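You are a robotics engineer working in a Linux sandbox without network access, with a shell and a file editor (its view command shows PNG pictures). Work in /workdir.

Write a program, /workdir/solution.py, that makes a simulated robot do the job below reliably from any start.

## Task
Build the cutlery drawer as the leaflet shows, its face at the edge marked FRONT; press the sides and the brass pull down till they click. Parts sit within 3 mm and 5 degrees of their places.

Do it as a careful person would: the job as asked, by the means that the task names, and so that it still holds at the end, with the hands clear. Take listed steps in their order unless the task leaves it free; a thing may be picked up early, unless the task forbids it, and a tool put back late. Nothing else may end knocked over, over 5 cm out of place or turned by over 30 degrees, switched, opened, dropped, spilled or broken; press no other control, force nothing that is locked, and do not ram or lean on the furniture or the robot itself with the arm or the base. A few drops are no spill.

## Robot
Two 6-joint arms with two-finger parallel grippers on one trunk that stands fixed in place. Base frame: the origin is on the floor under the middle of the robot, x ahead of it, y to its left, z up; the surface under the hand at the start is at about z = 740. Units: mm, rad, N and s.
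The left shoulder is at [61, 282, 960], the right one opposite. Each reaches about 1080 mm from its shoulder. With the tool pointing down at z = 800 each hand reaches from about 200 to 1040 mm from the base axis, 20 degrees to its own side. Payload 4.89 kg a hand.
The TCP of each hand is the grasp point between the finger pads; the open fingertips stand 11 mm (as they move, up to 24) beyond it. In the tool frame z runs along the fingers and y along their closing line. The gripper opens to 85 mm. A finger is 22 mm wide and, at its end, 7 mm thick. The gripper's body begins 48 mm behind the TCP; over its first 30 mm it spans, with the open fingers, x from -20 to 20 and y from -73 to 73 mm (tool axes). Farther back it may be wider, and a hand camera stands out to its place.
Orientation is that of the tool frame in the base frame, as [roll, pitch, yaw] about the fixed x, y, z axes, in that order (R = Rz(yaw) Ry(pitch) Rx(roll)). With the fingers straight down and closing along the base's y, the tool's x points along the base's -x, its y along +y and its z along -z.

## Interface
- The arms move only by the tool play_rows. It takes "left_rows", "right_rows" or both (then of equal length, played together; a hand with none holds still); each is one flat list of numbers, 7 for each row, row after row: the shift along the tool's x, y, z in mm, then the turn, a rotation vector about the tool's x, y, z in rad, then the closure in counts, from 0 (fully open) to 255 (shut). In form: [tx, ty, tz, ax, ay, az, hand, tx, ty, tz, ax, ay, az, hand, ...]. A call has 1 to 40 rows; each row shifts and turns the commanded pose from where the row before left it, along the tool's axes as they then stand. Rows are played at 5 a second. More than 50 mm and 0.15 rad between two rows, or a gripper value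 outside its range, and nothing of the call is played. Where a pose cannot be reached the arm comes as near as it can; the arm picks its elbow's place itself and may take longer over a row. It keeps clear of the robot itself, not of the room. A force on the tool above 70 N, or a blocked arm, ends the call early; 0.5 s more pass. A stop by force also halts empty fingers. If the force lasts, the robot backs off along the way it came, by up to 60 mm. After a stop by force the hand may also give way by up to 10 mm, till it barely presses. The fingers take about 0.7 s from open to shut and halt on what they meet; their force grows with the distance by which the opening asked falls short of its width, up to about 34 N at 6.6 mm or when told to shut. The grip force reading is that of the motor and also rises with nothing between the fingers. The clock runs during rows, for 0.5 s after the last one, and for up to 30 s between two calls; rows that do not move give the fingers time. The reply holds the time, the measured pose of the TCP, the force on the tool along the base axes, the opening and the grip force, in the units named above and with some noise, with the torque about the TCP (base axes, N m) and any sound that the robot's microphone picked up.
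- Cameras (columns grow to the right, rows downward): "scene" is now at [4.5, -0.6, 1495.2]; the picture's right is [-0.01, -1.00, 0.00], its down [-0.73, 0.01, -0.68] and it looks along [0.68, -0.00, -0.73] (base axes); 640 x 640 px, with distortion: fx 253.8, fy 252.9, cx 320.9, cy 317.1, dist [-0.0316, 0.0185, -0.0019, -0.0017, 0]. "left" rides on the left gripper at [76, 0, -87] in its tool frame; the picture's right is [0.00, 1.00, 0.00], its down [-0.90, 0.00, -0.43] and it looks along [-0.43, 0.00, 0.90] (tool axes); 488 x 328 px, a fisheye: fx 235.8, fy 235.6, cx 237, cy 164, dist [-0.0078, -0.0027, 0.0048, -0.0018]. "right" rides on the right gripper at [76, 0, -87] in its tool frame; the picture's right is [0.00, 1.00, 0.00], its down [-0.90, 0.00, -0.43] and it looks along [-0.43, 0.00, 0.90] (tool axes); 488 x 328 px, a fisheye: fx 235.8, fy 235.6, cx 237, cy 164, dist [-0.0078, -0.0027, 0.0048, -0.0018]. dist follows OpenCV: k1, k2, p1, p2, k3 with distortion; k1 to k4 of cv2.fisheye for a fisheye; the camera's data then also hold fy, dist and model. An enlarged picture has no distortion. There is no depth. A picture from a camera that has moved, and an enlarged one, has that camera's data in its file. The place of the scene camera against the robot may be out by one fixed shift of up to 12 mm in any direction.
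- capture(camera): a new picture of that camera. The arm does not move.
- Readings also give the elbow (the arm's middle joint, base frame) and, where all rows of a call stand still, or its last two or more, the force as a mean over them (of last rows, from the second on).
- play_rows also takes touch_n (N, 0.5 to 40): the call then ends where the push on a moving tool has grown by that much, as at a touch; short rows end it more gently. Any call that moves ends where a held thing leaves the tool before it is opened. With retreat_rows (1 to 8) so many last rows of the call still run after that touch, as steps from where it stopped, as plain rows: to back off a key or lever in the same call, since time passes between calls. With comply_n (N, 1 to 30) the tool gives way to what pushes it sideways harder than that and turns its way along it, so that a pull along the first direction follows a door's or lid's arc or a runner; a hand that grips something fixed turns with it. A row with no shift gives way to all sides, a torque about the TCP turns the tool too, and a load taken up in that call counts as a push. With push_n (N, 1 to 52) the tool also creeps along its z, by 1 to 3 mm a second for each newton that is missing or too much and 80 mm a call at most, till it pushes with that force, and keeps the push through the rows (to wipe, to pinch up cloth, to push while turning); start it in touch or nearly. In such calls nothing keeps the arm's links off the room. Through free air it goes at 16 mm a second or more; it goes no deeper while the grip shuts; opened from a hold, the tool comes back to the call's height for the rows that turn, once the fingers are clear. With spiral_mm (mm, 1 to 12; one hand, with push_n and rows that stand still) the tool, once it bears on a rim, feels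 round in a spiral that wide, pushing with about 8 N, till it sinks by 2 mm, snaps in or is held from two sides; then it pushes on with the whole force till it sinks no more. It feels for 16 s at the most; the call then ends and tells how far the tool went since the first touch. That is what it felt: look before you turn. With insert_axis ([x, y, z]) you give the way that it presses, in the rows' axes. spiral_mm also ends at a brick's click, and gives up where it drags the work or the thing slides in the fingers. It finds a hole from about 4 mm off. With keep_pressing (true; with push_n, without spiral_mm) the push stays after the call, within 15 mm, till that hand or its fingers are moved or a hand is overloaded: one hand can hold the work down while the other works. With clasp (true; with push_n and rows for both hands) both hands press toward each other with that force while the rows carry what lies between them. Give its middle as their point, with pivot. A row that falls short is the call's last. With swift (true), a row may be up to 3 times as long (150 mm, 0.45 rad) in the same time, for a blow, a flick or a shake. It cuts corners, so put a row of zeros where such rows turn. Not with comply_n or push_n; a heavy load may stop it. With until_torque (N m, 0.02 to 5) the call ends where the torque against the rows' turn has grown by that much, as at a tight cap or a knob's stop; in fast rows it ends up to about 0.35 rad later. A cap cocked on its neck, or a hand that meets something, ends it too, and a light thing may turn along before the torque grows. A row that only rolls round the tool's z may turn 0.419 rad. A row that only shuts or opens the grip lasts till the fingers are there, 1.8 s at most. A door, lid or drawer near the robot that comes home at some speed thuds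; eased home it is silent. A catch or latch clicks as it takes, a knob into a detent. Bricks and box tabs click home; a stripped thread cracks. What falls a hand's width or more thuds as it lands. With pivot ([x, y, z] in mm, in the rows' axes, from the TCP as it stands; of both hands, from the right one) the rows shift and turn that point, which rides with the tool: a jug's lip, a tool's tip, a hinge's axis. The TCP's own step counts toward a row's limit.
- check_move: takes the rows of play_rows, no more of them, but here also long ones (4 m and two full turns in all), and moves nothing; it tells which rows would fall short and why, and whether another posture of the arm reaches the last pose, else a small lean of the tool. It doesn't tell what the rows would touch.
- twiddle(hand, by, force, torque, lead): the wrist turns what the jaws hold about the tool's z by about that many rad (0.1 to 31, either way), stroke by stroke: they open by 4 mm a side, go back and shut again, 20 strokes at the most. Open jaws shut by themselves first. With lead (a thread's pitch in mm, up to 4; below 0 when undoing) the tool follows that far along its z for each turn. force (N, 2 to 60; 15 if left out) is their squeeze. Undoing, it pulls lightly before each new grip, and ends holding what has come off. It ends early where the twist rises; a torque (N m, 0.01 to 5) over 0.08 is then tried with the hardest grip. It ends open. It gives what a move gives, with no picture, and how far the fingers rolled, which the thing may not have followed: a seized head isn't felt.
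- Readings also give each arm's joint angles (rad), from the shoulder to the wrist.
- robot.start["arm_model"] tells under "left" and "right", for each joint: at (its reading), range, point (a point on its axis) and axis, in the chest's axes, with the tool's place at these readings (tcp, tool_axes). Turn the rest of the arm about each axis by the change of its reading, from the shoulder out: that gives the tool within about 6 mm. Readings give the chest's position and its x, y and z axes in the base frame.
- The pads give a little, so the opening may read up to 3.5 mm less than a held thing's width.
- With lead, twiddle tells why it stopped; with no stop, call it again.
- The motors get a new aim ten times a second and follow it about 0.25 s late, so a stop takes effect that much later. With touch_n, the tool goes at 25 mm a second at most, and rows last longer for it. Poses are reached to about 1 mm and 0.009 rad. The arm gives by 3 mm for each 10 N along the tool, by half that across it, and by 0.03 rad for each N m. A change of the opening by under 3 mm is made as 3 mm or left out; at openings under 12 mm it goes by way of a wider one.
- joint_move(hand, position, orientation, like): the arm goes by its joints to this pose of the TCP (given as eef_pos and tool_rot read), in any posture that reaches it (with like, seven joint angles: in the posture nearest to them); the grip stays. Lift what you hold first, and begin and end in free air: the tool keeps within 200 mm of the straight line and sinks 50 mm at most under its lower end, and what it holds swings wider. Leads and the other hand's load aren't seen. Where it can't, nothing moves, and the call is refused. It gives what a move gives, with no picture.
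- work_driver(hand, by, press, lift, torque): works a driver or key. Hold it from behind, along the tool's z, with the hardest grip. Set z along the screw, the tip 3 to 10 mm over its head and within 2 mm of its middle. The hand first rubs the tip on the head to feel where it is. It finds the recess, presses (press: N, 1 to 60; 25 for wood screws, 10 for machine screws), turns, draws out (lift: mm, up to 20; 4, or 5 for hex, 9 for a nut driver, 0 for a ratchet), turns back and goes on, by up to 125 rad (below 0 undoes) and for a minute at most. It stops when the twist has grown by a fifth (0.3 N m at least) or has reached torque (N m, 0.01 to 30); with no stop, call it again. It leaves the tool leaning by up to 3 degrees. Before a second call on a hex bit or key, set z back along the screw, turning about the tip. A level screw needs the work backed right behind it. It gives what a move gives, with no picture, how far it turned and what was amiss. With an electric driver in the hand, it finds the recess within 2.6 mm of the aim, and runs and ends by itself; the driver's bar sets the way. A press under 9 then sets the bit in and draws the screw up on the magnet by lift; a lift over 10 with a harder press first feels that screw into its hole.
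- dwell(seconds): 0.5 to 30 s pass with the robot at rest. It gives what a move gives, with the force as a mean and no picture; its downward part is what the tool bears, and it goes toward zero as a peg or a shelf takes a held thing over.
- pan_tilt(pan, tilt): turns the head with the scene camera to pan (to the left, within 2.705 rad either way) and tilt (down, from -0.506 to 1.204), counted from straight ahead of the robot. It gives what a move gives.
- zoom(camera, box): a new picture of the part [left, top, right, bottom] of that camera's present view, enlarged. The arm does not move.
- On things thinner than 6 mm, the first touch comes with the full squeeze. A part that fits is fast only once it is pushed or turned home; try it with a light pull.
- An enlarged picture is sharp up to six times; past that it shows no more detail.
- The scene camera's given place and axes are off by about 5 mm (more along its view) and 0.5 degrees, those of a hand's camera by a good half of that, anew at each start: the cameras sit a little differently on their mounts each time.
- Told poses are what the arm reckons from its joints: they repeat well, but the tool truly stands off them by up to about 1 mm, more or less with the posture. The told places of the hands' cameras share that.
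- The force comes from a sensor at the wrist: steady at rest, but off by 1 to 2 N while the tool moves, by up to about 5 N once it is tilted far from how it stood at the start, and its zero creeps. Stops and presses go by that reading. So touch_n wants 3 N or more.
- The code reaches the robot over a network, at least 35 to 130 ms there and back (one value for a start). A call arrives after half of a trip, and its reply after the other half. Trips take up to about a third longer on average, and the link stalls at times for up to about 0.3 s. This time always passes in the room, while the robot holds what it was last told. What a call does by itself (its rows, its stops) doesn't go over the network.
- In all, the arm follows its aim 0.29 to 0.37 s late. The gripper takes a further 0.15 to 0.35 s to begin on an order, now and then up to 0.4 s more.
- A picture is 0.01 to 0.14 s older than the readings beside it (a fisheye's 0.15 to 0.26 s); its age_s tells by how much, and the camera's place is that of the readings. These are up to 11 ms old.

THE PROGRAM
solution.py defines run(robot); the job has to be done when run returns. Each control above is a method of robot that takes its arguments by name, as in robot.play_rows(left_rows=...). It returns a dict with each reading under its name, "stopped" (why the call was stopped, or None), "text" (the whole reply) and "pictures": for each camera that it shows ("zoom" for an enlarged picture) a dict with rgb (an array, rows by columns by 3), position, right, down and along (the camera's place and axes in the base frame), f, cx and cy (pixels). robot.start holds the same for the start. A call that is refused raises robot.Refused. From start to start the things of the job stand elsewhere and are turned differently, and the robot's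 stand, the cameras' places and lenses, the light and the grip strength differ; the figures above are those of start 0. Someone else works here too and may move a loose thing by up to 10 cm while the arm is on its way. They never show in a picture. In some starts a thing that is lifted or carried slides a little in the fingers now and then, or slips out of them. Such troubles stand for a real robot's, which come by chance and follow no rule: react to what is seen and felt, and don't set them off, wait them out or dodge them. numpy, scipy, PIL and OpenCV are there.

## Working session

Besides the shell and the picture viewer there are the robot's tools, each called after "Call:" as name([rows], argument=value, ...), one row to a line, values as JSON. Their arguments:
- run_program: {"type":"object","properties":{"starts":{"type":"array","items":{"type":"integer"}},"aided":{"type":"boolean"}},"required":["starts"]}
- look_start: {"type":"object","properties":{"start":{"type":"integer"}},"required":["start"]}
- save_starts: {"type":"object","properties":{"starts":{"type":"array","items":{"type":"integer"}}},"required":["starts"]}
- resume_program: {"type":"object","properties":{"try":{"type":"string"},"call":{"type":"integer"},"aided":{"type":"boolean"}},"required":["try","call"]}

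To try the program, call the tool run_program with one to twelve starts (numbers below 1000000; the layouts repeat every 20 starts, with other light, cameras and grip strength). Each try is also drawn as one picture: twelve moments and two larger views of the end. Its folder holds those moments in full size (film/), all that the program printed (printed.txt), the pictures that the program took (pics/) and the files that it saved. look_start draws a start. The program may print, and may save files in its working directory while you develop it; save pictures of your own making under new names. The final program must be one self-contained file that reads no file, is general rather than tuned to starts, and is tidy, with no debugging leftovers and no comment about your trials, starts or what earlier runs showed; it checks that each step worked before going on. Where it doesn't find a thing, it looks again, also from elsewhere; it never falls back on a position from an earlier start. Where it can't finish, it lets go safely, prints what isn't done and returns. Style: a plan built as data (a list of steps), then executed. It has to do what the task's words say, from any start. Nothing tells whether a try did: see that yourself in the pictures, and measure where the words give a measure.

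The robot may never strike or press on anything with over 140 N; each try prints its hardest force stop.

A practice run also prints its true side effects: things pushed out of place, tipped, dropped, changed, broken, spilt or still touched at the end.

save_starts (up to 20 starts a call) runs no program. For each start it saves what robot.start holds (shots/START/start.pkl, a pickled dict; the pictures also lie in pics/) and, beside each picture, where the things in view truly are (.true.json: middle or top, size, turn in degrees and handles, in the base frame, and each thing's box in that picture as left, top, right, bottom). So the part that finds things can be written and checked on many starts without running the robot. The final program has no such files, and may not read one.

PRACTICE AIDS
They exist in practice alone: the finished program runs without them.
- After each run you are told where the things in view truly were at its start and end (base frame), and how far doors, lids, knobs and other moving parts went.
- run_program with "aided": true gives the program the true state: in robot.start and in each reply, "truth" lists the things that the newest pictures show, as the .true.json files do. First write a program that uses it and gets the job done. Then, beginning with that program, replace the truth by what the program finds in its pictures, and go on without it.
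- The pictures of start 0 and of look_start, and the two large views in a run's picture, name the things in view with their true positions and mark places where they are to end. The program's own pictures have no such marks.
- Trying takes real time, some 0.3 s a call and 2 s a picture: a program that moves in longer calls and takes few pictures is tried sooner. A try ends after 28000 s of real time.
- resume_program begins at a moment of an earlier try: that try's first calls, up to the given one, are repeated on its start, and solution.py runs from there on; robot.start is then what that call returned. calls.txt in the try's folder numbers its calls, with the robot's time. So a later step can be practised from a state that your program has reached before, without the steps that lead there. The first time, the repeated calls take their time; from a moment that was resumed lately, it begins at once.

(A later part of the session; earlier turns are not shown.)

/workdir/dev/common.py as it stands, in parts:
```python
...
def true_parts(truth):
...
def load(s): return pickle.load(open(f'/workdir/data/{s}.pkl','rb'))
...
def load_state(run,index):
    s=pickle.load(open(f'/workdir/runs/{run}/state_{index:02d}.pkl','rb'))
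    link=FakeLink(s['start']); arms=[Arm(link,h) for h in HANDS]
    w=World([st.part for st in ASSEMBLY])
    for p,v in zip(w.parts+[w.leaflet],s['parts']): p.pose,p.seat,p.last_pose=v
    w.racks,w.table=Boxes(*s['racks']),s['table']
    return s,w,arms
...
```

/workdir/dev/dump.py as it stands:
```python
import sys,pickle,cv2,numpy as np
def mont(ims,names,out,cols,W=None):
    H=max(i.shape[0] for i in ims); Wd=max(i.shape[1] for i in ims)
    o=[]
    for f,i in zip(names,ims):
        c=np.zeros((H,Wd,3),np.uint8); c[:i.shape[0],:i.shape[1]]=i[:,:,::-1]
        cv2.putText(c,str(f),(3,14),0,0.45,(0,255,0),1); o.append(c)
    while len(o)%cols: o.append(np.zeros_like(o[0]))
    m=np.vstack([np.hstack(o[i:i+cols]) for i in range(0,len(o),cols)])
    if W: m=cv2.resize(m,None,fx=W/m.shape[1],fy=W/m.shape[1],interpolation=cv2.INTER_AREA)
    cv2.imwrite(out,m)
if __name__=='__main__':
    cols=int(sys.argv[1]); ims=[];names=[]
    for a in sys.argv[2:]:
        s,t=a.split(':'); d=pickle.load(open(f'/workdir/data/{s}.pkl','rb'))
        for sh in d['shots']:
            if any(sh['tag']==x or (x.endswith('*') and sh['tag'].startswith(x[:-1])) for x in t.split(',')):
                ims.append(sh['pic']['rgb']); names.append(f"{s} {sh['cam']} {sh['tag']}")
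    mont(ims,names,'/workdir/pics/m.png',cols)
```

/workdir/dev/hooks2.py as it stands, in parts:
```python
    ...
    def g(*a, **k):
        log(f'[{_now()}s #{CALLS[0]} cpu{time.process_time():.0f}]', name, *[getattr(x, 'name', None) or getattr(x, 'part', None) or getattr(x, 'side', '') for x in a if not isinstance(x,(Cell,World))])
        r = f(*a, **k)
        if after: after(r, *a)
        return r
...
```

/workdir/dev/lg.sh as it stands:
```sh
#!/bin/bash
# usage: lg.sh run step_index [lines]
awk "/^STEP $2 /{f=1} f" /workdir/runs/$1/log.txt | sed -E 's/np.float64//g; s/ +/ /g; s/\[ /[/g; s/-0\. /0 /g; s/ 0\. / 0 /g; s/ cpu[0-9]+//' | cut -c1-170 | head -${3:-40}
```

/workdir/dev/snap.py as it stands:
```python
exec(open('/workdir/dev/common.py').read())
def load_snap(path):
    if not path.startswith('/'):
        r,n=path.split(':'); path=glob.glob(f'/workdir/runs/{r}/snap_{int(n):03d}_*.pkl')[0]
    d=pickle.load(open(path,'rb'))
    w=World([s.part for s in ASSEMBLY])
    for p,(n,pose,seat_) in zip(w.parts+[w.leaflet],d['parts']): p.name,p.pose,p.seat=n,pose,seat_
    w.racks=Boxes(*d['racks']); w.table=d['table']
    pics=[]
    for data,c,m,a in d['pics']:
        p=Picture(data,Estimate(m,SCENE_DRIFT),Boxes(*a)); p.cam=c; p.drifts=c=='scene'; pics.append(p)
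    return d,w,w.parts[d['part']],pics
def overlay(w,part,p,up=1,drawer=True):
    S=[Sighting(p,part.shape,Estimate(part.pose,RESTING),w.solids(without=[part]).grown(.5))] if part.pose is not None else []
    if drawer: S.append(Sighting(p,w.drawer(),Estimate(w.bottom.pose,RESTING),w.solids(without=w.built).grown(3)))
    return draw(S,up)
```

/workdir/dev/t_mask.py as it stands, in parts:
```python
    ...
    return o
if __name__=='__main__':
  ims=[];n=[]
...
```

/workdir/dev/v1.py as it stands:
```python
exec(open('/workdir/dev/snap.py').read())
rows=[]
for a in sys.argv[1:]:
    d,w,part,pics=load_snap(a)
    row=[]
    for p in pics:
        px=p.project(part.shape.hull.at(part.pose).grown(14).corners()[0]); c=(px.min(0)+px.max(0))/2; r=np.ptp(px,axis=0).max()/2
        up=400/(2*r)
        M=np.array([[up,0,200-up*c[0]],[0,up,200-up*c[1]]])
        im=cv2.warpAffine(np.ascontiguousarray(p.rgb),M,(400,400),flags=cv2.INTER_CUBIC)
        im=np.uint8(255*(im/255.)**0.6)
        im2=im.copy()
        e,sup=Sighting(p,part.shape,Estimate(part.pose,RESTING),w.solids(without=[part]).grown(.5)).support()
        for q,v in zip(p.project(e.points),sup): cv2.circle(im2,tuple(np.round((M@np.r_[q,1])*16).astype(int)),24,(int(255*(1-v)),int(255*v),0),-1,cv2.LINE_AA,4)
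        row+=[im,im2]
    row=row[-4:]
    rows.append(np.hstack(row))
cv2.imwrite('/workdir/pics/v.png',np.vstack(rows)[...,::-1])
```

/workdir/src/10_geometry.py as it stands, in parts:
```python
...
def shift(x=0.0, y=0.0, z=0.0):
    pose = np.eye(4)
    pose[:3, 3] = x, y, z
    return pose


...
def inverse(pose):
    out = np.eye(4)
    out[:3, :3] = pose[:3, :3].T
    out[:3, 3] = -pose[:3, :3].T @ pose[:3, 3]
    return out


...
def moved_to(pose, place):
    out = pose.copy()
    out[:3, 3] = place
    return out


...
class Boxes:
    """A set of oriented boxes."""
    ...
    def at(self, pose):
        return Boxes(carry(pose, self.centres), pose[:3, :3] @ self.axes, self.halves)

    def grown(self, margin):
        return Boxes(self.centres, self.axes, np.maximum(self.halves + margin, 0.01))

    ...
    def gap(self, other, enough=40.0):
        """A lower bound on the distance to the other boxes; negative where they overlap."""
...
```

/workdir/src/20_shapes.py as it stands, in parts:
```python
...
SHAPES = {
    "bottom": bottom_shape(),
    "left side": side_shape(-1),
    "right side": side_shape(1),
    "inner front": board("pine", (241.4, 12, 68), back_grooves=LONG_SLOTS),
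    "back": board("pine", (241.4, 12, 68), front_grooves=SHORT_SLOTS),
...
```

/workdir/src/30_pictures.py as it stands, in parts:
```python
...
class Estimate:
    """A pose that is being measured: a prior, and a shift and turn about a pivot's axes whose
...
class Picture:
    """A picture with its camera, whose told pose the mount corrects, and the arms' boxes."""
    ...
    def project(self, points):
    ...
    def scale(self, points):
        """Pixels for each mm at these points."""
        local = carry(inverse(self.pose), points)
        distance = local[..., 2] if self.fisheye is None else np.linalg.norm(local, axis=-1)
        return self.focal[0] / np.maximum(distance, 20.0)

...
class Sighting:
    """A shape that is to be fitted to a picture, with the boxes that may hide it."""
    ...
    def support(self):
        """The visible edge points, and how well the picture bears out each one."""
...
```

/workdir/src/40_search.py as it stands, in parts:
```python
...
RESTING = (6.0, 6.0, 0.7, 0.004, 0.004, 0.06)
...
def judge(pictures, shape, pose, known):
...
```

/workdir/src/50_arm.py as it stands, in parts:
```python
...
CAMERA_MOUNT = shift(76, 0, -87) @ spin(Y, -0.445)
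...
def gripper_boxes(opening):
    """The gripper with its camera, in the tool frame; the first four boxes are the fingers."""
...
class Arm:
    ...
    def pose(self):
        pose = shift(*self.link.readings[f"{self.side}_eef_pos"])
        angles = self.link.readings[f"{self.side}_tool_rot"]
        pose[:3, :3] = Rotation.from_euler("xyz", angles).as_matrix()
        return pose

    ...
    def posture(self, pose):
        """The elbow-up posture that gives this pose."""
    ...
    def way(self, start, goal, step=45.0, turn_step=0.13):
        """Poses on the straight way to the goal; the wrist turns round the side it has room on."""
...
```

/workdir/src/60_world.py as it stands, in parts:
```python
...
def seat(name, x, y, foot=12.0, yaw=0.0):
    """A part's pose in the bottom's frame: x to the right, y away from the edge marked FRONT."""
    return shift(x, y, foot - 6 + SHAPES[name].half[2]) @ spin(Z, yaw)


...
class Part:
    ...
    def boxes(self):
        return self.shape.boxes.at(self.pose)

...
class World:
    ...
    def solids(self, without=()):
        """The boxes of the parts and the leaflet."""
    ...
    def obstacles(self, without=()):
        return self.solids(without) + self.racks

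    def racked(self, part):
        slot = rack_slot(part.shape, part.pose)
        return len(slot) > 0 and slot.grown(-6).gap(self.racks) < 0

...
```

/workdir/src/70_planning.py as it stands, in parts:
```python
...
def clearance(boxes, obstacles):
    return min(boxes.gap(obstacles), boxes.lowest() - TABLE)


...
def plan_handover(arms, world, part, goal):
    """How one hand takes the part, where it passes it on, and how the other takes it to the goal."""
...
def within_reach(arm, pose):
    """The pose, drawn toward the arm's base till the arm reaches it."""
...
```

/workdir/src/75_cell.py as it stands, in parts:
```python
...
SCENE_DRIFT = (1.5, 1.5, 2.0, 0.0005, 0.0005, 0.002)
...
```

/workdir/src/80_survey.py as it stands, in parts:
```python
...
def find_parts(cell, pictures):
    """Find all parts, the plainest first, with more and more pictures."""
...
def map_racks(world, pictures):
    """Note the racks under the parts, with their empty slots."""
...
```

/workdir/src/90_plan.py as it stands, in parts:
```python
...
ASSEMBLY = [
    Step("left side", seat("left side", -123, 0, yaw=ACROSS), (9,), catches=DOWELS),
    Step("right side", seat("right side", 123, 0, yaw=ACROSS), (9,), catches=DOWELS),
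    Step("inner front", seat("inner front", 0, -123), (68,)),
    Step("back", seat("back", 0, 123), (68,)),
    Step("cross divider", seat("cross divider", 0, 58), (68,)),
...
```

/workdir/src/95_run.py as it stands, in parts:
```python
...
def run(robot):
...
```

```bash
cd /workdir; cat dev/r_survey.py; cat dev/sv.py | head -30; bash dev/lg.sh 016_start73 14 36
```

```text
def run(robot):
    cell = Cell(robot, [s.part for s in ASSEMBLY]); t0=time.process_time()
    pics=[]
    orig=cell.picture
    def picture(data,camera):
        p=orig(data,camera); pics.append((data,camera,p.arms)); return p
    cell.picture=picture
    acc=globals()['accept']
    def accept2(part,f,least):
        log(part.name,least,f and round(f.score,2)); return acc(part,f,least)
    globals()['accept']=accept2
    try: survey(cell)
    except Exception: log(traceback.format_exc()); print('EXC')
    truth=robot.start['truth']; out=[]
    for p in cell.world.parts:
        e=None if p.pose is None else err(p,truth)
        if p.pose is None: out.append(p.name+' MISSING')
        elif e is not None and (np.linalg.norm(e[:3])>3 or np.linalg.norm(e[3:])>0.04): out.append(f'{p.name} {(e*K6).round()}')
    w=cell.world
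    print(f'cpu {time.process_time()-t0:.0f}', out, 'racks',len(w.racks),'table',w.table.ravel(), 'leaflet', None if w.leaflet.pose is None else w.leaflet.pose[:3,3].round())
    pickle.dump(dict(pics=[(d,c,(a.centres,a.axes,a.halves)) for d,c,a in pics],truth=truth,mounts={k:m.pose for k,m in cell.mounts.items()},parts=[(p.name,p.pose) for p in w.parts+[w.leaflet]],racks=(w.racks.centres,w.racks.axes,w.racks.halves)),open('survey.pkl','wb'))
exec(open('/workdir/dev/common.py').read())
def load_survey(path):
    d=pickle.load(open(path,'rb')); m=new_mounts()
    for k in m: m[k].pose=d['mounts'][k]
    pics=[]
    for data,c,a in d['pics']:
        p=Picture(data,m[c],Boxes(*a)); p.cam=c; pics.append(p)
    return d,m,pics
STEP 14 #517 till
[858s #517] build_in till
[858s #517] pick till
 confirm [0.4 0.1 0 -1.8 -2.1 -0.9] err [0.6 0.2 0 -0.1 2.8 5.2]
 confirm [-0.1 0.2 -0.3 -0.3 -1.1 -0.1] err [0.6 0.1 -0.3 0.3 3.9 5.1]
transfer right 2.564739100845372
[881s #528] insert right till 
 drawer 0.60
 part 0.73 [0 0.4 -3. 20.5 0 -0.1] err [0.9 -0.6 0 -21.2 0.4 1.4] drawer [1.1 0 0.3] err [0.9 -1. -0.1]
 drawer 0.58
 part 0.67 [0 0.2 -0.3 0.1 -0.1 0.1] err [0.5 -1. -0.4 -0.3 0.7 -3.4] drawer [0.4 0.3 -2.5] err [1.3 -0.7 0.2]
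 rim 23 force [1.2 0.2 0.6] [0.01 0.22 0.04] None
 short -0.1
[906s #543] secure till till
[906s #543] inspect till 
 drawer 0.62
 part 0.49 [-1.5 0.8 6.8 -10.3 -8.7 -0.2] err [-0.4 8.3 6.8 10.4 8.7 -5. ] drawer [0. 1.3 2.6] err [1.3 0.6 0.2]
 off [-0.7 1.6 6.6 -10.3 -8.7 -0.9]
[907s #546] press till 
SETBACK there was nothing to press on
[915s #550] get_clear
[917s #551] build_in till
[917s #551] secure till till
[917s #551] inspect till 
 drawer 0.68
 part 0.52 [-0.4 -0.7 8.7 -15.8 -7.6 -1.1] err [-1.5 9.7 8.7 15.8 7.5 -6.6] drawer [-0.9 -1. -1.9] err [0.4 -0.4 0 ]
 off [-0.3 -0.8 8.7 -15.8 -7.6 -0.6]
[918s #554] press till 
SETBACK there was nothing to press on
[925s #557] get_clear
[927s #558] build_in till
[927s #558] secure till till
[927s #558] inspect till 
 drawer 0.67
 part 0.53 [-0.5 -1. 9.1 -16.3 -7.9 -1.2] err [-1.3 9.8 9.1 16.4 7.8 -6.7] drawer [0.4 -0.3 0.3] err [0.9 -0.7 0 ]
 off [-0.1 -1.2 9.1 -16.3 -7.9 -1. ]
```

```bash
cd /workdir; bash dev/lg.sh 016_start50 14 34; bash dev/lg.sh 016_start50 15 20; grep -h "   off" runs/016_start{50,51,66,73,61}/log.txt | wc -l
```

```text
STEP 14 #466 till
[784s #466] build_in till
[784s #466] pick till
 confirm [-0.6 0.6 -0.3 -0.8 2. 3.6] err [-1.2 -0.5 -0.2 1.9 0 5.2]
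 confirm [0. 0 0 0 0 0.] err [-43.6 -37.6 -0.3 1.8 0 22.7]
SETBACK the right hand got no hold of the till
[804s #477] get_clear
[808s #479] build_in till
[808s #479] pick till
SETBACK the till isn't where it was
[809s #481] get_clear
[810s #482] build_in till
[810s #482] find till
 found [(0.09), (0.86), (0.91)]
 at [886.75 -436.04 751.57] up [0. 0.01 -1. ] err [-0.6 -1.5 0.6 -3134.8 -13.9 3.5]
[812s #485] park till 
[812s #485] hand_over till 
[812s #485] pick till
 confirm [-0.1 1.1 0.4 6.6 -0.9 2.9] err [-0.5 -0.3 0.2 9.3 -3140.3 -0.3]
 confirm [0. 0.3 0.3 -1.2 -1.4 -0.1] err [-0.5 0 -0.1 -3140.2 -9.4 -0.2]
 part 0.52 [-1.3 0 0.5 0 -3. 0.2] err [-0.2 0.4 -0.8 -741.7 -1709.6 -1104.8]
SETBACK the left hand has no clear way
[864s #498] get_clear
[864s #498] build_in till
[864s #498] park till 
[864s #498] hand_over till 
[864s #498] pick till
 part 0.54 [-0.3 0 0.1 -0.1 1. 0.1] err [0.3 1.5 -1.5 -759.9 -1701. -1130.3]
SETBACK the left hand has no clear way
[877s #501] get_clear
[877s #501] build_in till
[877s #501] park till 
[877s #501] hand_over till 
[877s #501] pick till
STEP 15 #525 
[990s #525] park till 
 call 527 play_rows | | heard thud
 call 528 play_rows | | heard thud
[1001s #528] get_clear
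end 1006 530 cpu 480.053835022
77
```

```bash
cd /workdir; export OMP_NUM_THREADS=1 OPENBLAS_NUM_THREADS=1; python3 dev/v1.py 016_start73:546 016_start73:554; grep -h -B1 "   off" runs/016_start{50,51,66,73,61}/log.txt | grep -v "^--" | sed -E 's/np.float64//g; s/ +/ /g; s/\[ /[/g' | awk '/part/{s=$2; e=$0; sub(/.*err \[/,"",e); ee=$0; sub(/^[^e]*err /,"",ee); sub(/ drawer.*/,"",ee)} /off/{print s, $0, "ERR", ee}' | head -64
```

```text
0.78  off [0. -0.1 0.8 1.6 1.9 1.5] ERR [0. -0. 0.3 1.6 1.9 3.3]
0.76  off [-0. -0.1 0.7 -3. 1.2 0.9] ERR [0.5 -0.9 0.1 -3. 1.2 6.3]
0.88  off [0.1 -0.3 -0.3 2.2 0.5 -1.7] ERR [0.6 0.3 -0.3 2.2 0.5 5. ]
0.78  off [-0.4 -0.3 -0.2 0.7 1.8 -4.2] ERR [0.5 -0. -0.2 0.7 1.8 2.4]
0.83  off [-0.3 -0.4 -0.2 -0.5 1.8 -1.8] ERR [0.6 -0.1 0.2 -0.5 1.8 5. ]
0.74  off [0.3 0. -0.6 1.7 9.4 2.1] ERR [-0.7 0.4 -0.1 1.7 9.4 -8.3]
0.77  off [0.2 0.6 0.2 -8.2 2.3 0.8] ERR [-0.5 1.2 0.7 -8.2 2.3 8.8]
0.80  off [0.4 -0.3 1.7 -0.1 -12.6 4.8] ERR [-0.5 1.4 2.1 -0.1 -12.6 -4.9]
0.85  off [0.3 -0.2 0.7 -0.5 -3.4 6. ] ERR [0. 1.1 1.2 -0.5 -3.4 -4.3]
0.62  off [0. 0.1 0.4 -4.3 0.4 0.1] ERR [-1.1 0.7 0.9 -4.3 0.4 6.4]
0.66  off [-0.6 0.3 0.5 -3.6 -1.9 -3.9] ERR [-1. 1.1 1. -3.6 -1.9 2.1]
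0.84  off [-0.2 -0.1 -0.7 13.6 0.5 -2.6] ERR [0.4 -0.1 -0.7 13.6 0.5 5. ]
0.76  off [-0.4 -1.3 -1.4 4.9 2.3 2. ] ERR [-0.2 0.6 -0.4 4.9 2.3 8.2]
0.89  off [-0. 0.2 0.7 3.9 -1.3 1.7] ERR [0.5 0.1 0.1 3.9 -1.3 8.6]
0.81  off [-1. -1. 1.4 -0.6 0.5 1. ] ERR [0.1 -0.3 1.1 -0.6 0.5 -6.8]
0.80  off [0.5 0.3 -0.2 -0.3 -1.2 0.7] ERR [-0.2 1.2 -0.3 -0.3 -1.2 -5. ]
0.89  off [-0.1 -0.9 1. 1.8 -1. -2.8] ERR [0.9 0.2 0.8 1.8 -1. 10.3]
0.80  off [-0.2 -0.1 0.4 3.9 -2.5 -4.3] ERR [0.2 0.6 0.8 3.9 -2.5 -7.6]
0.88  off [0. 0.2 2.4 -0.5 7.9 0.7] ERR [0.4 -0.6 2.9 0.5 -7.9 -2. ]
0.88  off [0.1 0.1 2.8 -0.8 0.8 1.6] ERR [0.2 -0.8 3.3 0.8 -0.8 -1.6]
0.88  off [0.1 0.1 1.5 -0.4 2.5 1.1] ERR [0.2 -0.7 2.1 0.4 -2.5 -1.9]
0.86  off [0. -0.2 -0.9 -0.2 -4. 6.5] ERR [-0.2 -0.3 -0.3 -0.2 -4. 3. ]
0.84  off [0.1 0.4 1.5 -3.6 -4.6 2.6] ERR [-0.4 -0.2 2.1 3.6 4.6 -0.9]
0.66  off [0.5 0.1 0.2 1. 3. 2.8] ERR [0.4 -0.3 0.7 1. 3. -0.6]
0.59  off [0.4 0.5 0.3 4.4 2.9 0.8] ERR [0.5 -0.7 0.8 4.4 2.8 -1.9]
0.81  off [-0.3 0. -1.2 20. -1.3 -3.1] ERR [0.7 0. -1. 20. -1.3 -5.9]
0.71  off [-0.8 -0.9 -0.7 -6.6 6.4 -3. ] ERR [0.8 0.5 0.5 -6.6 6.4 -2.1]
0.90  off [0.1 0.3 -0.7 0.6 0.6 3.5] ERR [0.5 1.1 -0.7 0.6 0.6 0.8]
0.74  off [-0.6 0.2 5.4 7.5 -11.3 1.5] ERR [-2.2 0. 4.8 7.5 -11.3 9.4]
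0.76  off [-1. -0.7 1.3 2.4 1. 1.4] ERR [-1.1 -0.1 0.8 2.4 1. -5.8]
0.80  off [0.3 -0.2 0.3 1.6 -2.3 0.4] ERR [-0.9 -1.8 0.4 1.5 -2.3 -6.4]
0.88  off [0. -0.6 0.7 0.1 0. -0.4] ERR [-1. -1.3 0.6 0.1 0. 10.9]
0.80  off [-0. -0.2 -0.1 3.2 -0.7 -2.4] ERR [0.3 -0.5 0.4 3.2 -0.7 8.2]
0.79  off [0. -0. -1.2 3.7 -0.1 -3.6] ERR [-1.2 -1.3 -0.8 3.7 -0.1 6.9]
0.72  off [-0.2 -0.1 -1.2 -4.4 -2.7 -3.3] ERR [-0.4 -0.8 -0.7 4.3 2.7 7.3]
0.75  off [-0.2 0.2 0. -0.7 3. 6.3] ERR [-0.8 -1.2 0.5 0.7 -3. -0.8]
0.57  off [-0.2 0.1 -0.6 8.6 -0.1 1.8] ERR [-1.4 -0.6 -0.2 8.6 -0.1 -5.3]
0.44  off [0.2 -0.3 2.8 7.6 -0.8 -0.2] ERR [-1.6 -0.2 3.3 -7.6 0.8 -5.9]
0.55  off [-0.4 0.2 0.2 -4.7 1.7 -0.3] ERR [0. -0.8 0.8 4.7 -1.7 -5.7]
0.82  off [-0.1 0.6 -0.4 5.7 -0.8 -1.9] ERR [-0.9 -1.2 -0.4 5.7 -0.7 9.9]
0.76  off [-1.1 -0.5 -0.6 25.7 -1.2 -3.1] ERR [0.7 -1. 0.5 25.7 -1.1 7.9]
0.87  off [0. -0.2 -0.5 0.9 -0.3 6.4] ERR [-0.9 -1. -0.5 -0.9 0.3 0.6]
0.75  off [0. -2.4 0.5 2.7 -2.1 0.1] ERR [0.6 -0.4 -0. 2.7 -2.1 9.7]
0.87  off [0.6 0.8 1.4 -5.1 -0.2 3.5] ERR [0.2 0.7 0.7 -5.1 -0.1 -1.3]
0.86  off [0.2 -1.6 -1.3 -0.2 -2.3 1.1] ERR [0.6 -1.4 -1.1 -0.2 -2.3 -1.7]
0.79  off [-0.4 -1.3 -1.2 -3.9 0.3 1.6] ERR [0.2 -1.7 -1.5 -3.9 0.3 -2.2]
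0.82  off [-0.3 -0.8 -0.6 2. 0.5 -2. ] ERR [0. -1.5 -0.4 2. 0.5 -5.3]
0.75  off [0. -0.1 0.7 3.7 -7.3 5.5] ERR [0.2 -0.3 1.3 3.7 -7.3 0.4]
0.78  off [0. -0.4 3.8 0.3 -1.1 -0.6] ERR [-0.2 -0.8 4.3 0.3 -1.1 -4.7]
0.82  off [0.2 -0.5 4.5 1.9 7.1 0.5] ERR [-0.2 -1. 5. 1.9 7.1 -4.2]
0.71  off [0.1 -0.4 2.4 0.9 4.4 0.6] ERR [-0.3 -0.8 2.9 0.9 4.4 -4.1]
0.74  off [0.2 -0.4 2.2 0.3 1.4 0.4] ERR [-0.1 -0.7 2.7 0.3 1.4 -4.6]
0.85  off [-0.1 -0.5 1. 1.1 -2.6 2.4] ERR [0. -0.4 1.4 1.1 -2.6 -0.6]
0.65  off [-0.3 -0.3 0.2 5.2 -1.6 5.3] ERR [-0.5 -0.7 0.6 5.1 -1.6 0.4]
0.68  off [0.3 -0.4 0.8 1.6 -0.2 4.9] ERR [-0.9 -0.2 1.2 -1.6 0.2 0. ]
0.78  off [-0.5 -0.3 -0.9 20.8 0.7 -0.7] ERR [-0.1 -2.1 -0.8 20.8 0.7 -3.7]
0.72  off [0.2 -1.1 -1.8 18.7 2.5 -1. ] ERR [0.1 0.4 -0.4 18.7 2.4 -5.4]
0.49  off [-0.7 1.6 6.6 -10.3 -8.7 -0.9] ERR [-0.4 8.3 6.8 10.4 8.7 -5. ]
0.52  off [-0.3 -0.8 8.7 -15.8 -7.6 -0.6] ERR [-1.5 9.7 8.7 15.8 7.5 -6.6]
0.53  off [-0.1 -1.2 9.1 -16.3 -7.9 -1. ] ERR [-1.3 9.8 9.1 16.4 7.8 -6.7]
0.53  off [-0.2 -1.1 9. -16.3 -7.7 -0.9] ERR [-1.4 9.8 9. 16.3 7.7 -6.4]
0.53  off [-0.2 -1. 8.9 -16.2 -7.7 -1. ] ERR [-1.2 9.8 8.9 16.2 7.7 -6.6]
0.53  off [-0.3 -0.5 8.4 -15.4 -7.3 -0.5] ERR [-1.1 9.8 8.4 15.4 7.3 -6.6]
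0.54  off [-0.1 -1.3 9.2 -16.8 -7.8 -1.1] ERR [-1.2 9.9 9.2 16.8 7.8 -6.6]
```

View /workdir/pics/v.png

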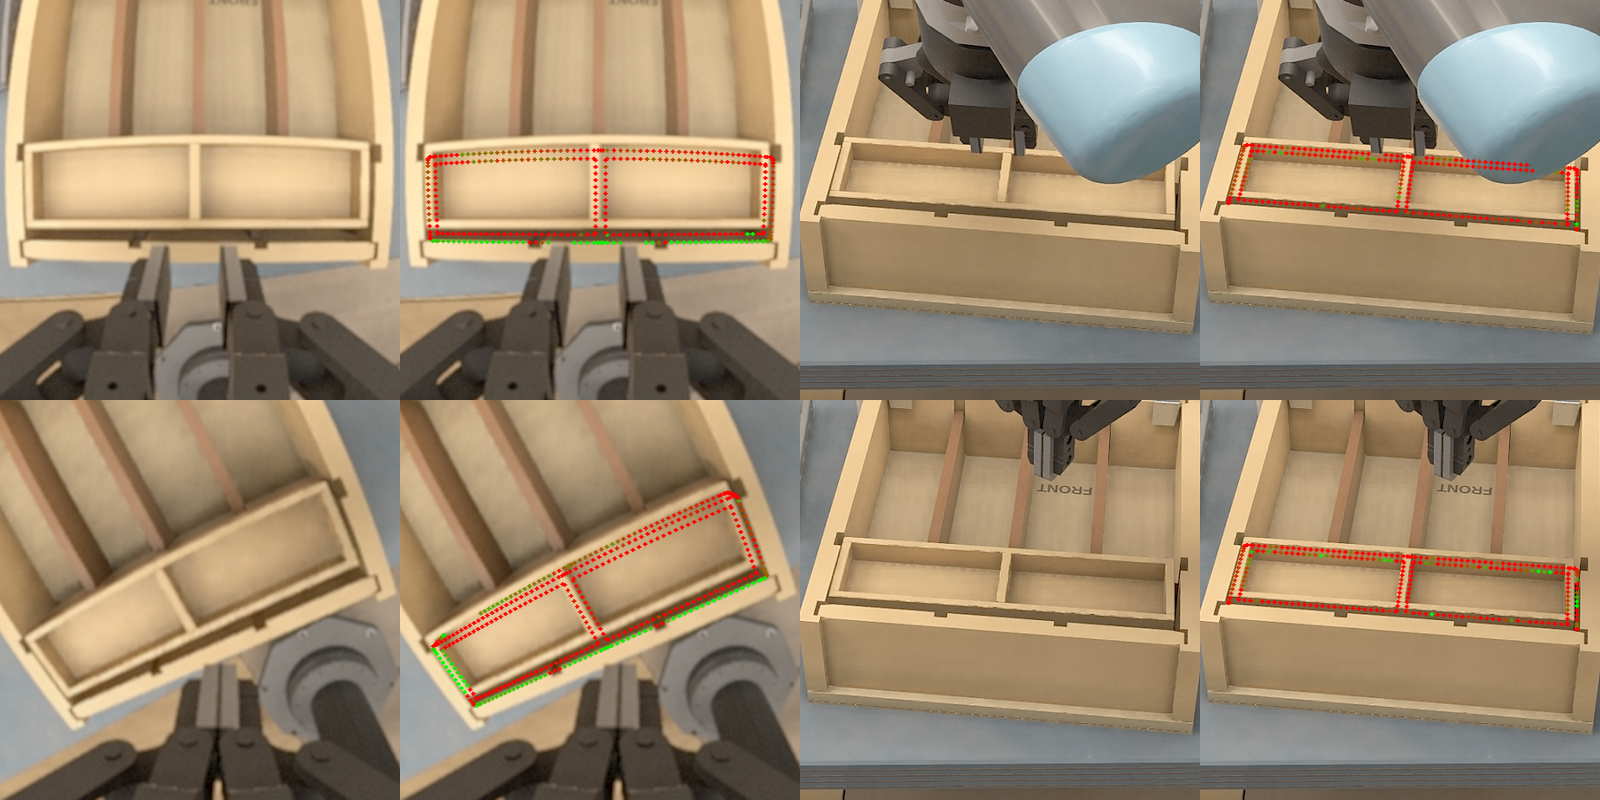

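```bash
cd /workdir; sed -n '536,548p' runs/016_start73/calls.txt | cut -c1-420; export OMP_NUM_THREADS=1; python3 dev/v1.py 016_start73:535 016_start73:538 2>&1 | tail -1; ls runs/016_start73/snap_5[345]*
```

```text
536 893.0 s zoom
537 895.2 s play_rows
538 896.4 s play_rows
539 897.3 s play_rows
540 901.1 s play_rows
541 903.0 s play_rows
542 904.6 s play_rows
543 905.9 s play_rows
544 907.1 s play_rows
545 907.2 s capture
546 907.3 s zoom
547 910.1 s play_rows
548 912.0 s play_rows
IndexError: list index out of range
runs/016_start73/snap_532_measure.pkl
runs/016_start73/snap_536_measure.pkl
runs/016_start73/snap_546_measure.pkl
runs/016_start73/snap_554_measure.pkl
```

```bash
cd /workdir; export OMP_NUM_THREADS=1; python3 dev/v1.py 016_start73:536; cat > /tmp/a.py <<'E'
exec(open('/workdir/dev/snap.py').read())
for c in (536,546,554):
    d,w,part,pics=load_snap(f'016_start73:{c}')
    T={n:P for n,P,t in true_parts(d['truth'])}
    print(c,'till in drawer',(inverse(w.bottom.pose)@T['till'])[:3,3], [ (t['yaw'],t.get('tilt')) for n,P,t in true_parts(d['truth']) if n in('till','bottom')])
    tool=d['tools'][1]; print(' tool in drawer\n',(inverse(w.bottom.pose)@tool)[:3])
    if c==536: print(' hold\n', (inverse(part.pose)@tool)[:3])
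E
python3 /tmp/a.py
```

```text
536 till in drawer [-0.11 86.98 90.  ] [(84.0, 0), (84.0, 0)]
 tool in drawer
 [[  0.    -1.    -0.     0.38]
 [ -0.95  -0.    -0.32  91.67]
 [  0.32   0.    -0.95 113.5 ]]
 hold
 [[-0.    1.   -0.    0.01]
 [ 0.95  0.    0.32 -5.49]
 [ 0.32 -0.   -0.95 23.61]]
546 till in drawer [ 1.89 78.93 62.  ] [(84.0, 0), (84.0, 0)]
 tool in drawer
 [[  0.    -1.     0.     0.64]
 [ -0.95  -0.    -0.32 120.54]
 [  0.32  -0.    -0.95 162.7 ]]
554 till in drawer [ 1.96 79.01 62.  ] [(84.0, 0), (84.0, 0)]
 tool in drawer
 [[ -0.44  -0.9   -0.   -28.41]
 [ -0.9    0.44  -0.    87.12]
 [  0.     0.    -1.   202.4 ]]
```

View /workdir/pics/v.png

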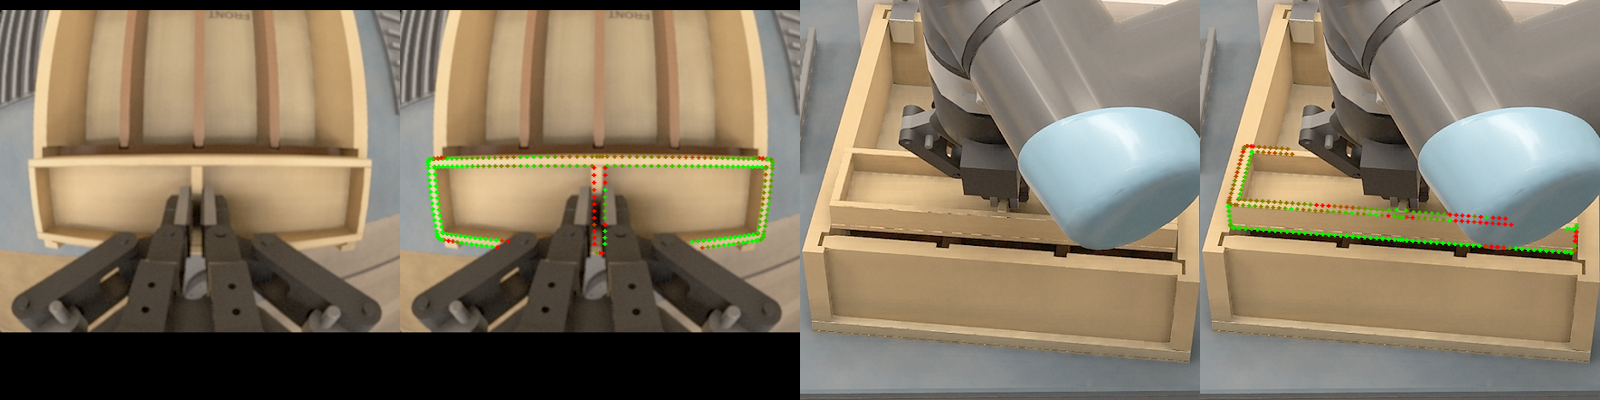

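```bash
cd /workdir; cat > dev/final_err.py <<'E'
exec(open('/workdir/dev/snap.py').read())
for r in sys.argv[1:]:
    fs=sorted(glob.glob(f'/workdir/runs/{r}/snap_*_measure.pkl'),key=lambda f:int(f.split('snap_')[1].split('_')[0]))
    d,w,part,pics=load_snap(fs[-1]); tp=true_parts(d['truth'])
    B=moved_to(w.bottom.pose,[P for n,P,t in tp if n=='bottom'][0][:3,3]); out=[]
    for st in ASSEMBLY:
        es=[(inverse(B)@P)[:3,3]-st.seat[:3,3] for n,P,t in tp if n==st.part]
        if es:
            e=min(es,key=np.linalg.norm)
            if np.linalg.norm(e)>1.7 or st.part=='till': out.append(f'{st.part} {e.round(1)}')
    tool=min(d['tools'],key=lambda T:np.linalg.norm(T[:3,3]-part.pose[:3,3]))
    print(r,out,'tool y,z axes',(inverse(B)@tool)[:3,1:3].T.round(2).tolist())
E
python3 dev/final_err.py 015_start47 015_start51 015_start54 016_start51 016_start66 016_start73; ls runs | tail -30 | tr '\n' ' '
```

```text
015_start47 ['pull [-0.2 -1.6 -1. ]', 'till [ 0.7 -0.   0. ]'] tool y,z axes [[-1.0, -0.0, 0.0], [-0.0, 0.01, -1.0]]
015_start51 ['till [ 0.8 -0.5  0. ]'] tool y,z axes [[-1.0, -0.01, 0.0], [-0.0, 0.17, -0.99]]
015_start54 ['pull [ 0.4 -1.7 -1. ]', 'till [-0.6  0.   0. ]'] tool y,z axes [[-1.0, 0.0, -0.0], [0.0, 0.0, -1.0]]
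016_start51 ['pull [-1.2 -1.9 -1. ]', 'till [-0.  -0.2  0. ]'] tool y,z axes [[-1.0, 0.0, 0.01], [-0.0, 0.17, -0.99]]
016_start66 ['face [-1.7 -0.   0. ]', 'pull [-2.  -1.4 -1. ]', 'till [0.3 0.6 0. ]'] tool y,z axes [[-1.0, -0.01, 0.0], [-0.0, 0.0, -1.0]]
016_start73 ['right side [-0.1 -1.5  1.5]', 'cross divider [ 0.8 -1.6  0. ]', 'short divider [ 0.8 -1.6  0. ]', 'pull [ 0.1 -2.5 -1. ]', 'till [ 2.2 -8.3  0. ]'] tool y,z axes [[-0.9, 0.43, 0.0], [-0.0, -0.0, -1.0]]
```

```bash
cd /workdir; export OMP_NUM_THREADS=1; cat > /tmp/a.py <<'E'
exec(open('/workdir/dev/snap.py').read())
s,w0,arms=load_state('016_start50',14)
print(sorted(glob.glob('runs/016_start50/snap_4[89]*')))
d,w,part,pics=load_snap('016_start50:498')
goal=w.bottom.pose@ASSEMBLY[-1].seat
d2,w2,part2,_=load_snap('016_start50:488')
t=time.time(); g,m,tk=plan_handover(arms,w2,part2,goal); print(time.time()-t)
print(g.arm.side,tk.arm.side); print('meeting\n',m[:3]); print('giver\n',(m@g.grasp.tool)[:3],'\ntaker\n',(m@tk.grasp.tool)[:3]); print('tools',[T[:3].round(2) for T in d['tools']])
L,R=arms
other=gripper_boxes(6).at(d['tools'][1])+R.posture(d['tools'][1]).boxes()
start=d['tools'][0]; look=within_reach(L,part.pose@tk.grasp.tool@shift(z=-110))
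ob=w.obstacles()+other; mv=gripper_boxes(tk.grasp.opening)
for pose in L.way(start,look,25,.12):
    p=L.posture(pose); print(pose[:3,3].round(),round(p.spare),round(p.turn,2),round(p.boxes().gap(ob)),round(clearance(mv.at(pose),ob)))
E
python3 /tmp/a.py
```

```text
['runs/016_start50/snap_481_confirm.pkl', 'runs/016_start50/snap_485_find.pkl', 'runs/016_start50/snap_488_confirm.pkl', 'runs/016_start50/snap_490_confirm.pkl', 'runs/016_start50/snap_497_measure.pkl']Traceback (most recent call last):
  File "/tmp/a.py", line 4, in <module>
    d,w,part,pics=load_snap('016_start50:498')
                  ~~~~~~~~~^^^^^^^^^^^^^^^^^^^
  File "<string>", line 4, in load_snap
IndexError: list index out of range
```

```bash
cd /workdir; export OMP_NUM_THREADS=1; sed -i 's/016_start50:498/016_start50:497/; s/016_start50:488/016_start50:485/' /tmp/a.py; sed -i "s/^t=time.time(); g,m/part2.pose=load_snap('016_start50:488')[2].pose\nt=time.time(); g,m/" /tmp/a.py; python3 /tmp/a.py
```

```text
['runs/016_start50/snap_481_confirm.pkl', 'runs/016_start50/snap_485_find.pkl', 'runs/016_start50/snap_488_confirm.pkl', 'runs/016_start50/snap_490_confirm.pkl', 'runs/016_start50/snap_497_measure.pkl']
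7.529710531234741
right left
meeting
 [[ -0.35   0.63  -0.7  542.  ]
 [ -0.15   0.7    0.7    0.  ]
 [  0.93   0.35  -0.15 990.  ]]
giver
 [[ -0.35   0.63  -0.7  549.53]
 [ -0.15   0.7    0.7   -7.56]
 [  0.93   0.35  -0.15 991.61]] 
taker
 [[  0.63  -0.35   0.7  529.52]
 [  0.7   -0.15  -0.7   12.54]
 [  0.35   0.93   0.15 987.32]]
tools [array([[  -1. ,   -0. ,   -0. ,  420.4],
       [  -0. ,    1. ,   -0. ,  679.5],
       [   0. ,   -0. ,   -1. , 1030.1]]), array([[ -0.35,   0.63,  -0.69, 549.5 ],
       [ -0.14,   0.7 ,   0.7 ,  -8.3 ],
       [  0.93,   0.34,  -0.15, 991.3 ]])]
[ 422.  658. 1028.] 179 1.03 40 40
[ 423.  636. 1026.] 167 1.14 40 40
[ 424.  614. 1023.] 154 1.24 40 40
[ 425.  592. 1021.] 141 1.35 40 40
[ 426.  570. 1019.] 127 1.45 40 40
[ 428.  548. 1017.] 113 1.56 40 40
[ 429.  527. 1015.] 98 1.67 40 40
[ 430.  505. 1012.] 83 1.77 40 40
[ 431.  483. 1010.] 67 1.88 40 40
[ 432.  461. 1008.] 51 1.98 40 40
[ 434.  439. 1006.] 34 2.09 40 40
[ 435.  417. 1003.] 16 2.18 40 40
[ 436.  395. 1001.] -2 2.28 40 40
[437. 374. 999.] -21 2.36 40 40
[438. 352. 997.] -41 2.43 40 40
[439. 330. 995.] -63 2.48 40 40
[441. 308. 992.] -87 2.5 40 40
[442. 286. 990.] -114 2.48 40 40
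[443. 264. 988.] -141 2.38 40 40
[444. 242. 986.] -159 2.22 40 40
[445. 221. 983.] -148 2.0 40 40
[447. 199. 981.] -119 1.83 40 40
[448. 177. 979.] -87 1.72 40 40
[449. 155. 977.] -57 1.68 40 40
[450. 133. 974.] -28 1.69 40 40
[451. 111. 972.] 0 1.74 40 40
[453.  90. 970.] 29 1.81 40 40
```

```bash
cd /workdir; ls runs/016_start61/pics | head -40 | tr '\n' ' '; head -c 600 runs/016_start61/pics/$(ls runs/016_start61/pics | grep json | sed -n 12p); head -30 runs/016_start61/calls.txt | tr '\n' ';'; ls runs/016_start61/pics | wc -l; du -sh runs; df -h . | tail -1
```

```text
000_left.json 000_left.png 000_right.json 000_right.png 000_scene.json 000_scene.png 003_zoom.json 003_zoom.png 004_zoom.json 004_zoom.png 005_zoom.json 005_zoom.png 006_zoom.json 006_zoom.png 007_zoom.json 007_zoom.png 008_zoom.json 008_zoom.png 011_left.json 011_left.png 013_left.json 013_left.png 016_left.json 016_left.png 021_right.json 021_right.png 023_right.json 023_right.png 026_right.json 026_right.png 031_left.json 031_left.png 036_right.json 036_right.png 041_right.json 041_right.png 044_right.json 044_right.png 053_right.json 053_right.png {"position": [747.5, -1.1, 977.2], "right": [-0.4411, 0.8975, 0.0024], "down": [0.8108, 0.3973, 0.4297], "along": [0.3846, 0.1914, -0.903], "f": 235.8, "cx": 237.0, "cy": 164.0, "fy": 235.6, "dist": [-0.0078, -0.0027, 0.0048, -0.0018], "model": "fisheye", "age_s": 0.225}1 3.1 s play_rows;2 4.5 s play_rows;3 4.5 s zoom;4 4.7 s zoom;5 4.8 s zoom;6 4.8 s zoom;7 4.9 s zoom;8 4.9 s zoom;9 10.8 s play_rows;10 10.8 s capture;11 13.5 s play_rows;12 13.5 s capture;13 18.0 s play_rows;14 18.0 s capture;15 22.5 s play_rows;16 27.1 s play_rows;17 28.1 s play_rows;18 28.2 s capture;19 30.8 s play_rows;20 30.9 s capture;21 35.3 s play_rows;22 35.4 s capture;23 40.8 s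 play_rows;24 41.8 s play_rows;25 45.5 s play_rows;26 45.5 s capture;27 49.2 s play_rows;28 52.2 s play_rows;29 53.2 s play_rows;30 53.3 s capture;186
3.2G	runs
/dev/vda        252G  4.9G   77G   6% /
```

```bash
cd /workdir; export OMP_NUM_THREADS=1 OPENBLAS_NUM_THREADS=1; cat > dev/replay.py <<'E'
# replay of find_parts on the pictures that a run saved
exec(open('/workdir/dev/common.py').read())
import json,os
from PIL import Image
def run_pics(run,mounts,count):
    out=[]
    for f in sorted(glob.glob(f'/workdir/runs/{run}/pics/*.json'))[3:3+count]:
        data=json.load(open(f)); data['rgb']=np.array(Image.open(f[:-5]+'.png').convert('RGB'))
        cam=f.split('_')[-1][:-5]; cam='scene' if cam=='zoom' else cam
        p=Picture(data,Estimate(mounts[cam],SCENE_DRIFT),Boxes()); p.cam=cam
        if cam!='scene': p.arms=gripper_boxes(85).at(p.told@inverse(CAMERA_MOUNT))
        out.append(p)
    return out
def replay(run,verbose=False):
    s,w,arms=load_state(run,1); pics=run_pics(run,s['mounts'],14)
    for p in w.parts[1:]: p.pose=None
    w.racks=Boxes()
    class C: world=w
    globals()['sweep']=lambda cell: iter([p for p in pics[12:] if p.cam!='scene'])
    acc=accept
    def accept2(part,f,least):
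        r=acc(part,f,least)
        if verbose and f: print('  ',part.name,least,round(f.score,2),round(getattr(f,'merit',0)),f.pose[:3,3].round(),r)
        return r
    globals()['accept']=accept2
    t=time.process_time(); find_parts(C,pics[1:6]+pics[6:12][::3]); map_racks(w,pics[1:6]); globals()['accept']=acc
    truth=true_parts(load(20+int(run.split('start')[1])%20)['truth']); bad=[]
    for p in w.parts[1:]:
        e=None if p.pose is None else min(np.linalg.norm(p.pose[:3,3]-P[:3,3]) for n,P,_ in truth if n==p.name)
        if e is None or e>4: bad.append((p.name,e and round(e)))
    print(run,f'cpu {time.process_time()-t:.0f}','racked',sum(w.racked(p) for p in w.loose),bad,flush=True)
if __name__=='__main__':
    for r in sys.argv[1:]: replay(r,len(sys.argv)==2)
E
python3 dev/replay.py 016_start61
```

```text
   inner front 0.72 0.77 0 [ 775. -243.  784.] True
   back 0.72 0.77 0 [ 820. -245.  784.] True
   face 0.72 0.75 0 [ 870. -244.  797.] True
   till 0.72 0.76 0 [1107. -230.  751.] True
   right side 0.72 0.77 0 [865. 275. 783.] True
   left side 0.72 0.77 0 [865. 320. 784.] True
   cross divider 0.72 0.85 0 [ 660. -167.  763.] True
   long divider 0.72 0.91 0 [865. 361. 772.] True
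   long divider 0.72 0.76 0 [866. 399. 771.] True
   long divider 0.72 0.72 0 [865. 437. 771.] True
   short divider 0.72 0.57 0 [923. 481. 763.] False
   short divider 0.72 0.57 0 [923. 481. 763.] False
   pull 0.72 0.67 0 [1070.  346.  747.] False
   short divider 0.72 0.57 0 [923. 481. 763.] False
   short divider 0.72 0.57 0 [923. 481. 763.] False
   pull 0.72 0.67 0 [1070.  346.  747.] False
   short divider 0.6 0.57 0 [923. 481. 763.] False
   short divider 0.6 0.57 0 [923. 481. 763.] False
   pull 0.6 0.67 0 [1070.  346.  747.] True
   short divider 0.6 0.57 0 [923. 481. 763.] False
   short divider 0.6 0.57 0 [923. 481. 763.] False
   short divider 0.72 0.58 0 [819. 475. 771.] False
   short divider 0.72 0.58 0 [819. 475. 771.] False
   short divider 0.6 0.57 0 [923. 481. 763.] False
   short divider 0.6 0.57 0 [923. 481. 763.] False
   short divider 0.6 0.58 0 [819. 475. 771.] False
   short divider 0.6 0.58 0 [819. 475. 771.] False
   short divider 0.48 0.57 0 [923. 481. 763.] True
   short divider 0.48 0.58 0 [820. 475. 771.] True
016_start61 cpu 49 racked 9 [('short divider', 17)]
```

```bash
cd /workdir; export OMP_NUM_THREADS=1 OPENBLAS_NUM_THREADS=1; cat > /tmp/a.py <<'E'
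__name__='x'
exec(open('/workdir/dev/replay.py').read())
s,w,arms=load_state('016_start61',1); pics=run_pics('016_start61',s['mounts'],14)
P=[shift(819,474,772.5),shift(911,474,772.5),shift(923,481,762.5)]
sh=SHAPES['short divider']; known=w.solids(without=[p for p in w.parts if p.name=='short divider']).grown(1.5)
row=[]
for i,p in enumerate(pics):
    js=[judge([p],sh,q,known).score for q in P]
    if max(js)>0: print(i,p.cam,np.round(js,2), p.scale(P[0][:3,3]).round(2))
    if max(js)>0.3 and i in (1,2,3,4,5,6,9,12,13):
        px=p.project(np.array([865,474,770.])); r=110*p.scale(P[0][:3,3]); up=250/r
        M=np.array([[up,0,250-up*px[0]],[0,up,250-up*px[1]]]); im=cv2.warpAffine(p.rgb,M,(500,500),flags=cv2.INTER_CUBIC)
        for q in P[:2]:
            e,sup=Sighting(p,sh,Estimate(q,RESTING),known).support()
            for u,v in zip(p.project(e.points),sup): cv2.circle(im,tuple(np.round((M@np.r_[u,1])*16).astype(int)),20,(int(255*(1-v)),int(255*v),0),-1,cv2.LINE_AA,4)
        row.append(im)
cv2.imwrite('pics/v.png',np.hstack(row)[...,::-1])
E
python3 /tmp/a.py
```

```text
0 scene [0.44 0.41 0.41] 0.4
4 scene [0.65 0.61 0.71] 1.15
5 scene [0.63 0.6  0.69] 1.14
8 left [0.31 0.04 0.05] 0.45
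9 right [0.02 0.05 0.09] 0.39
12 left [0.3  0.2  0.26] 0.7
```

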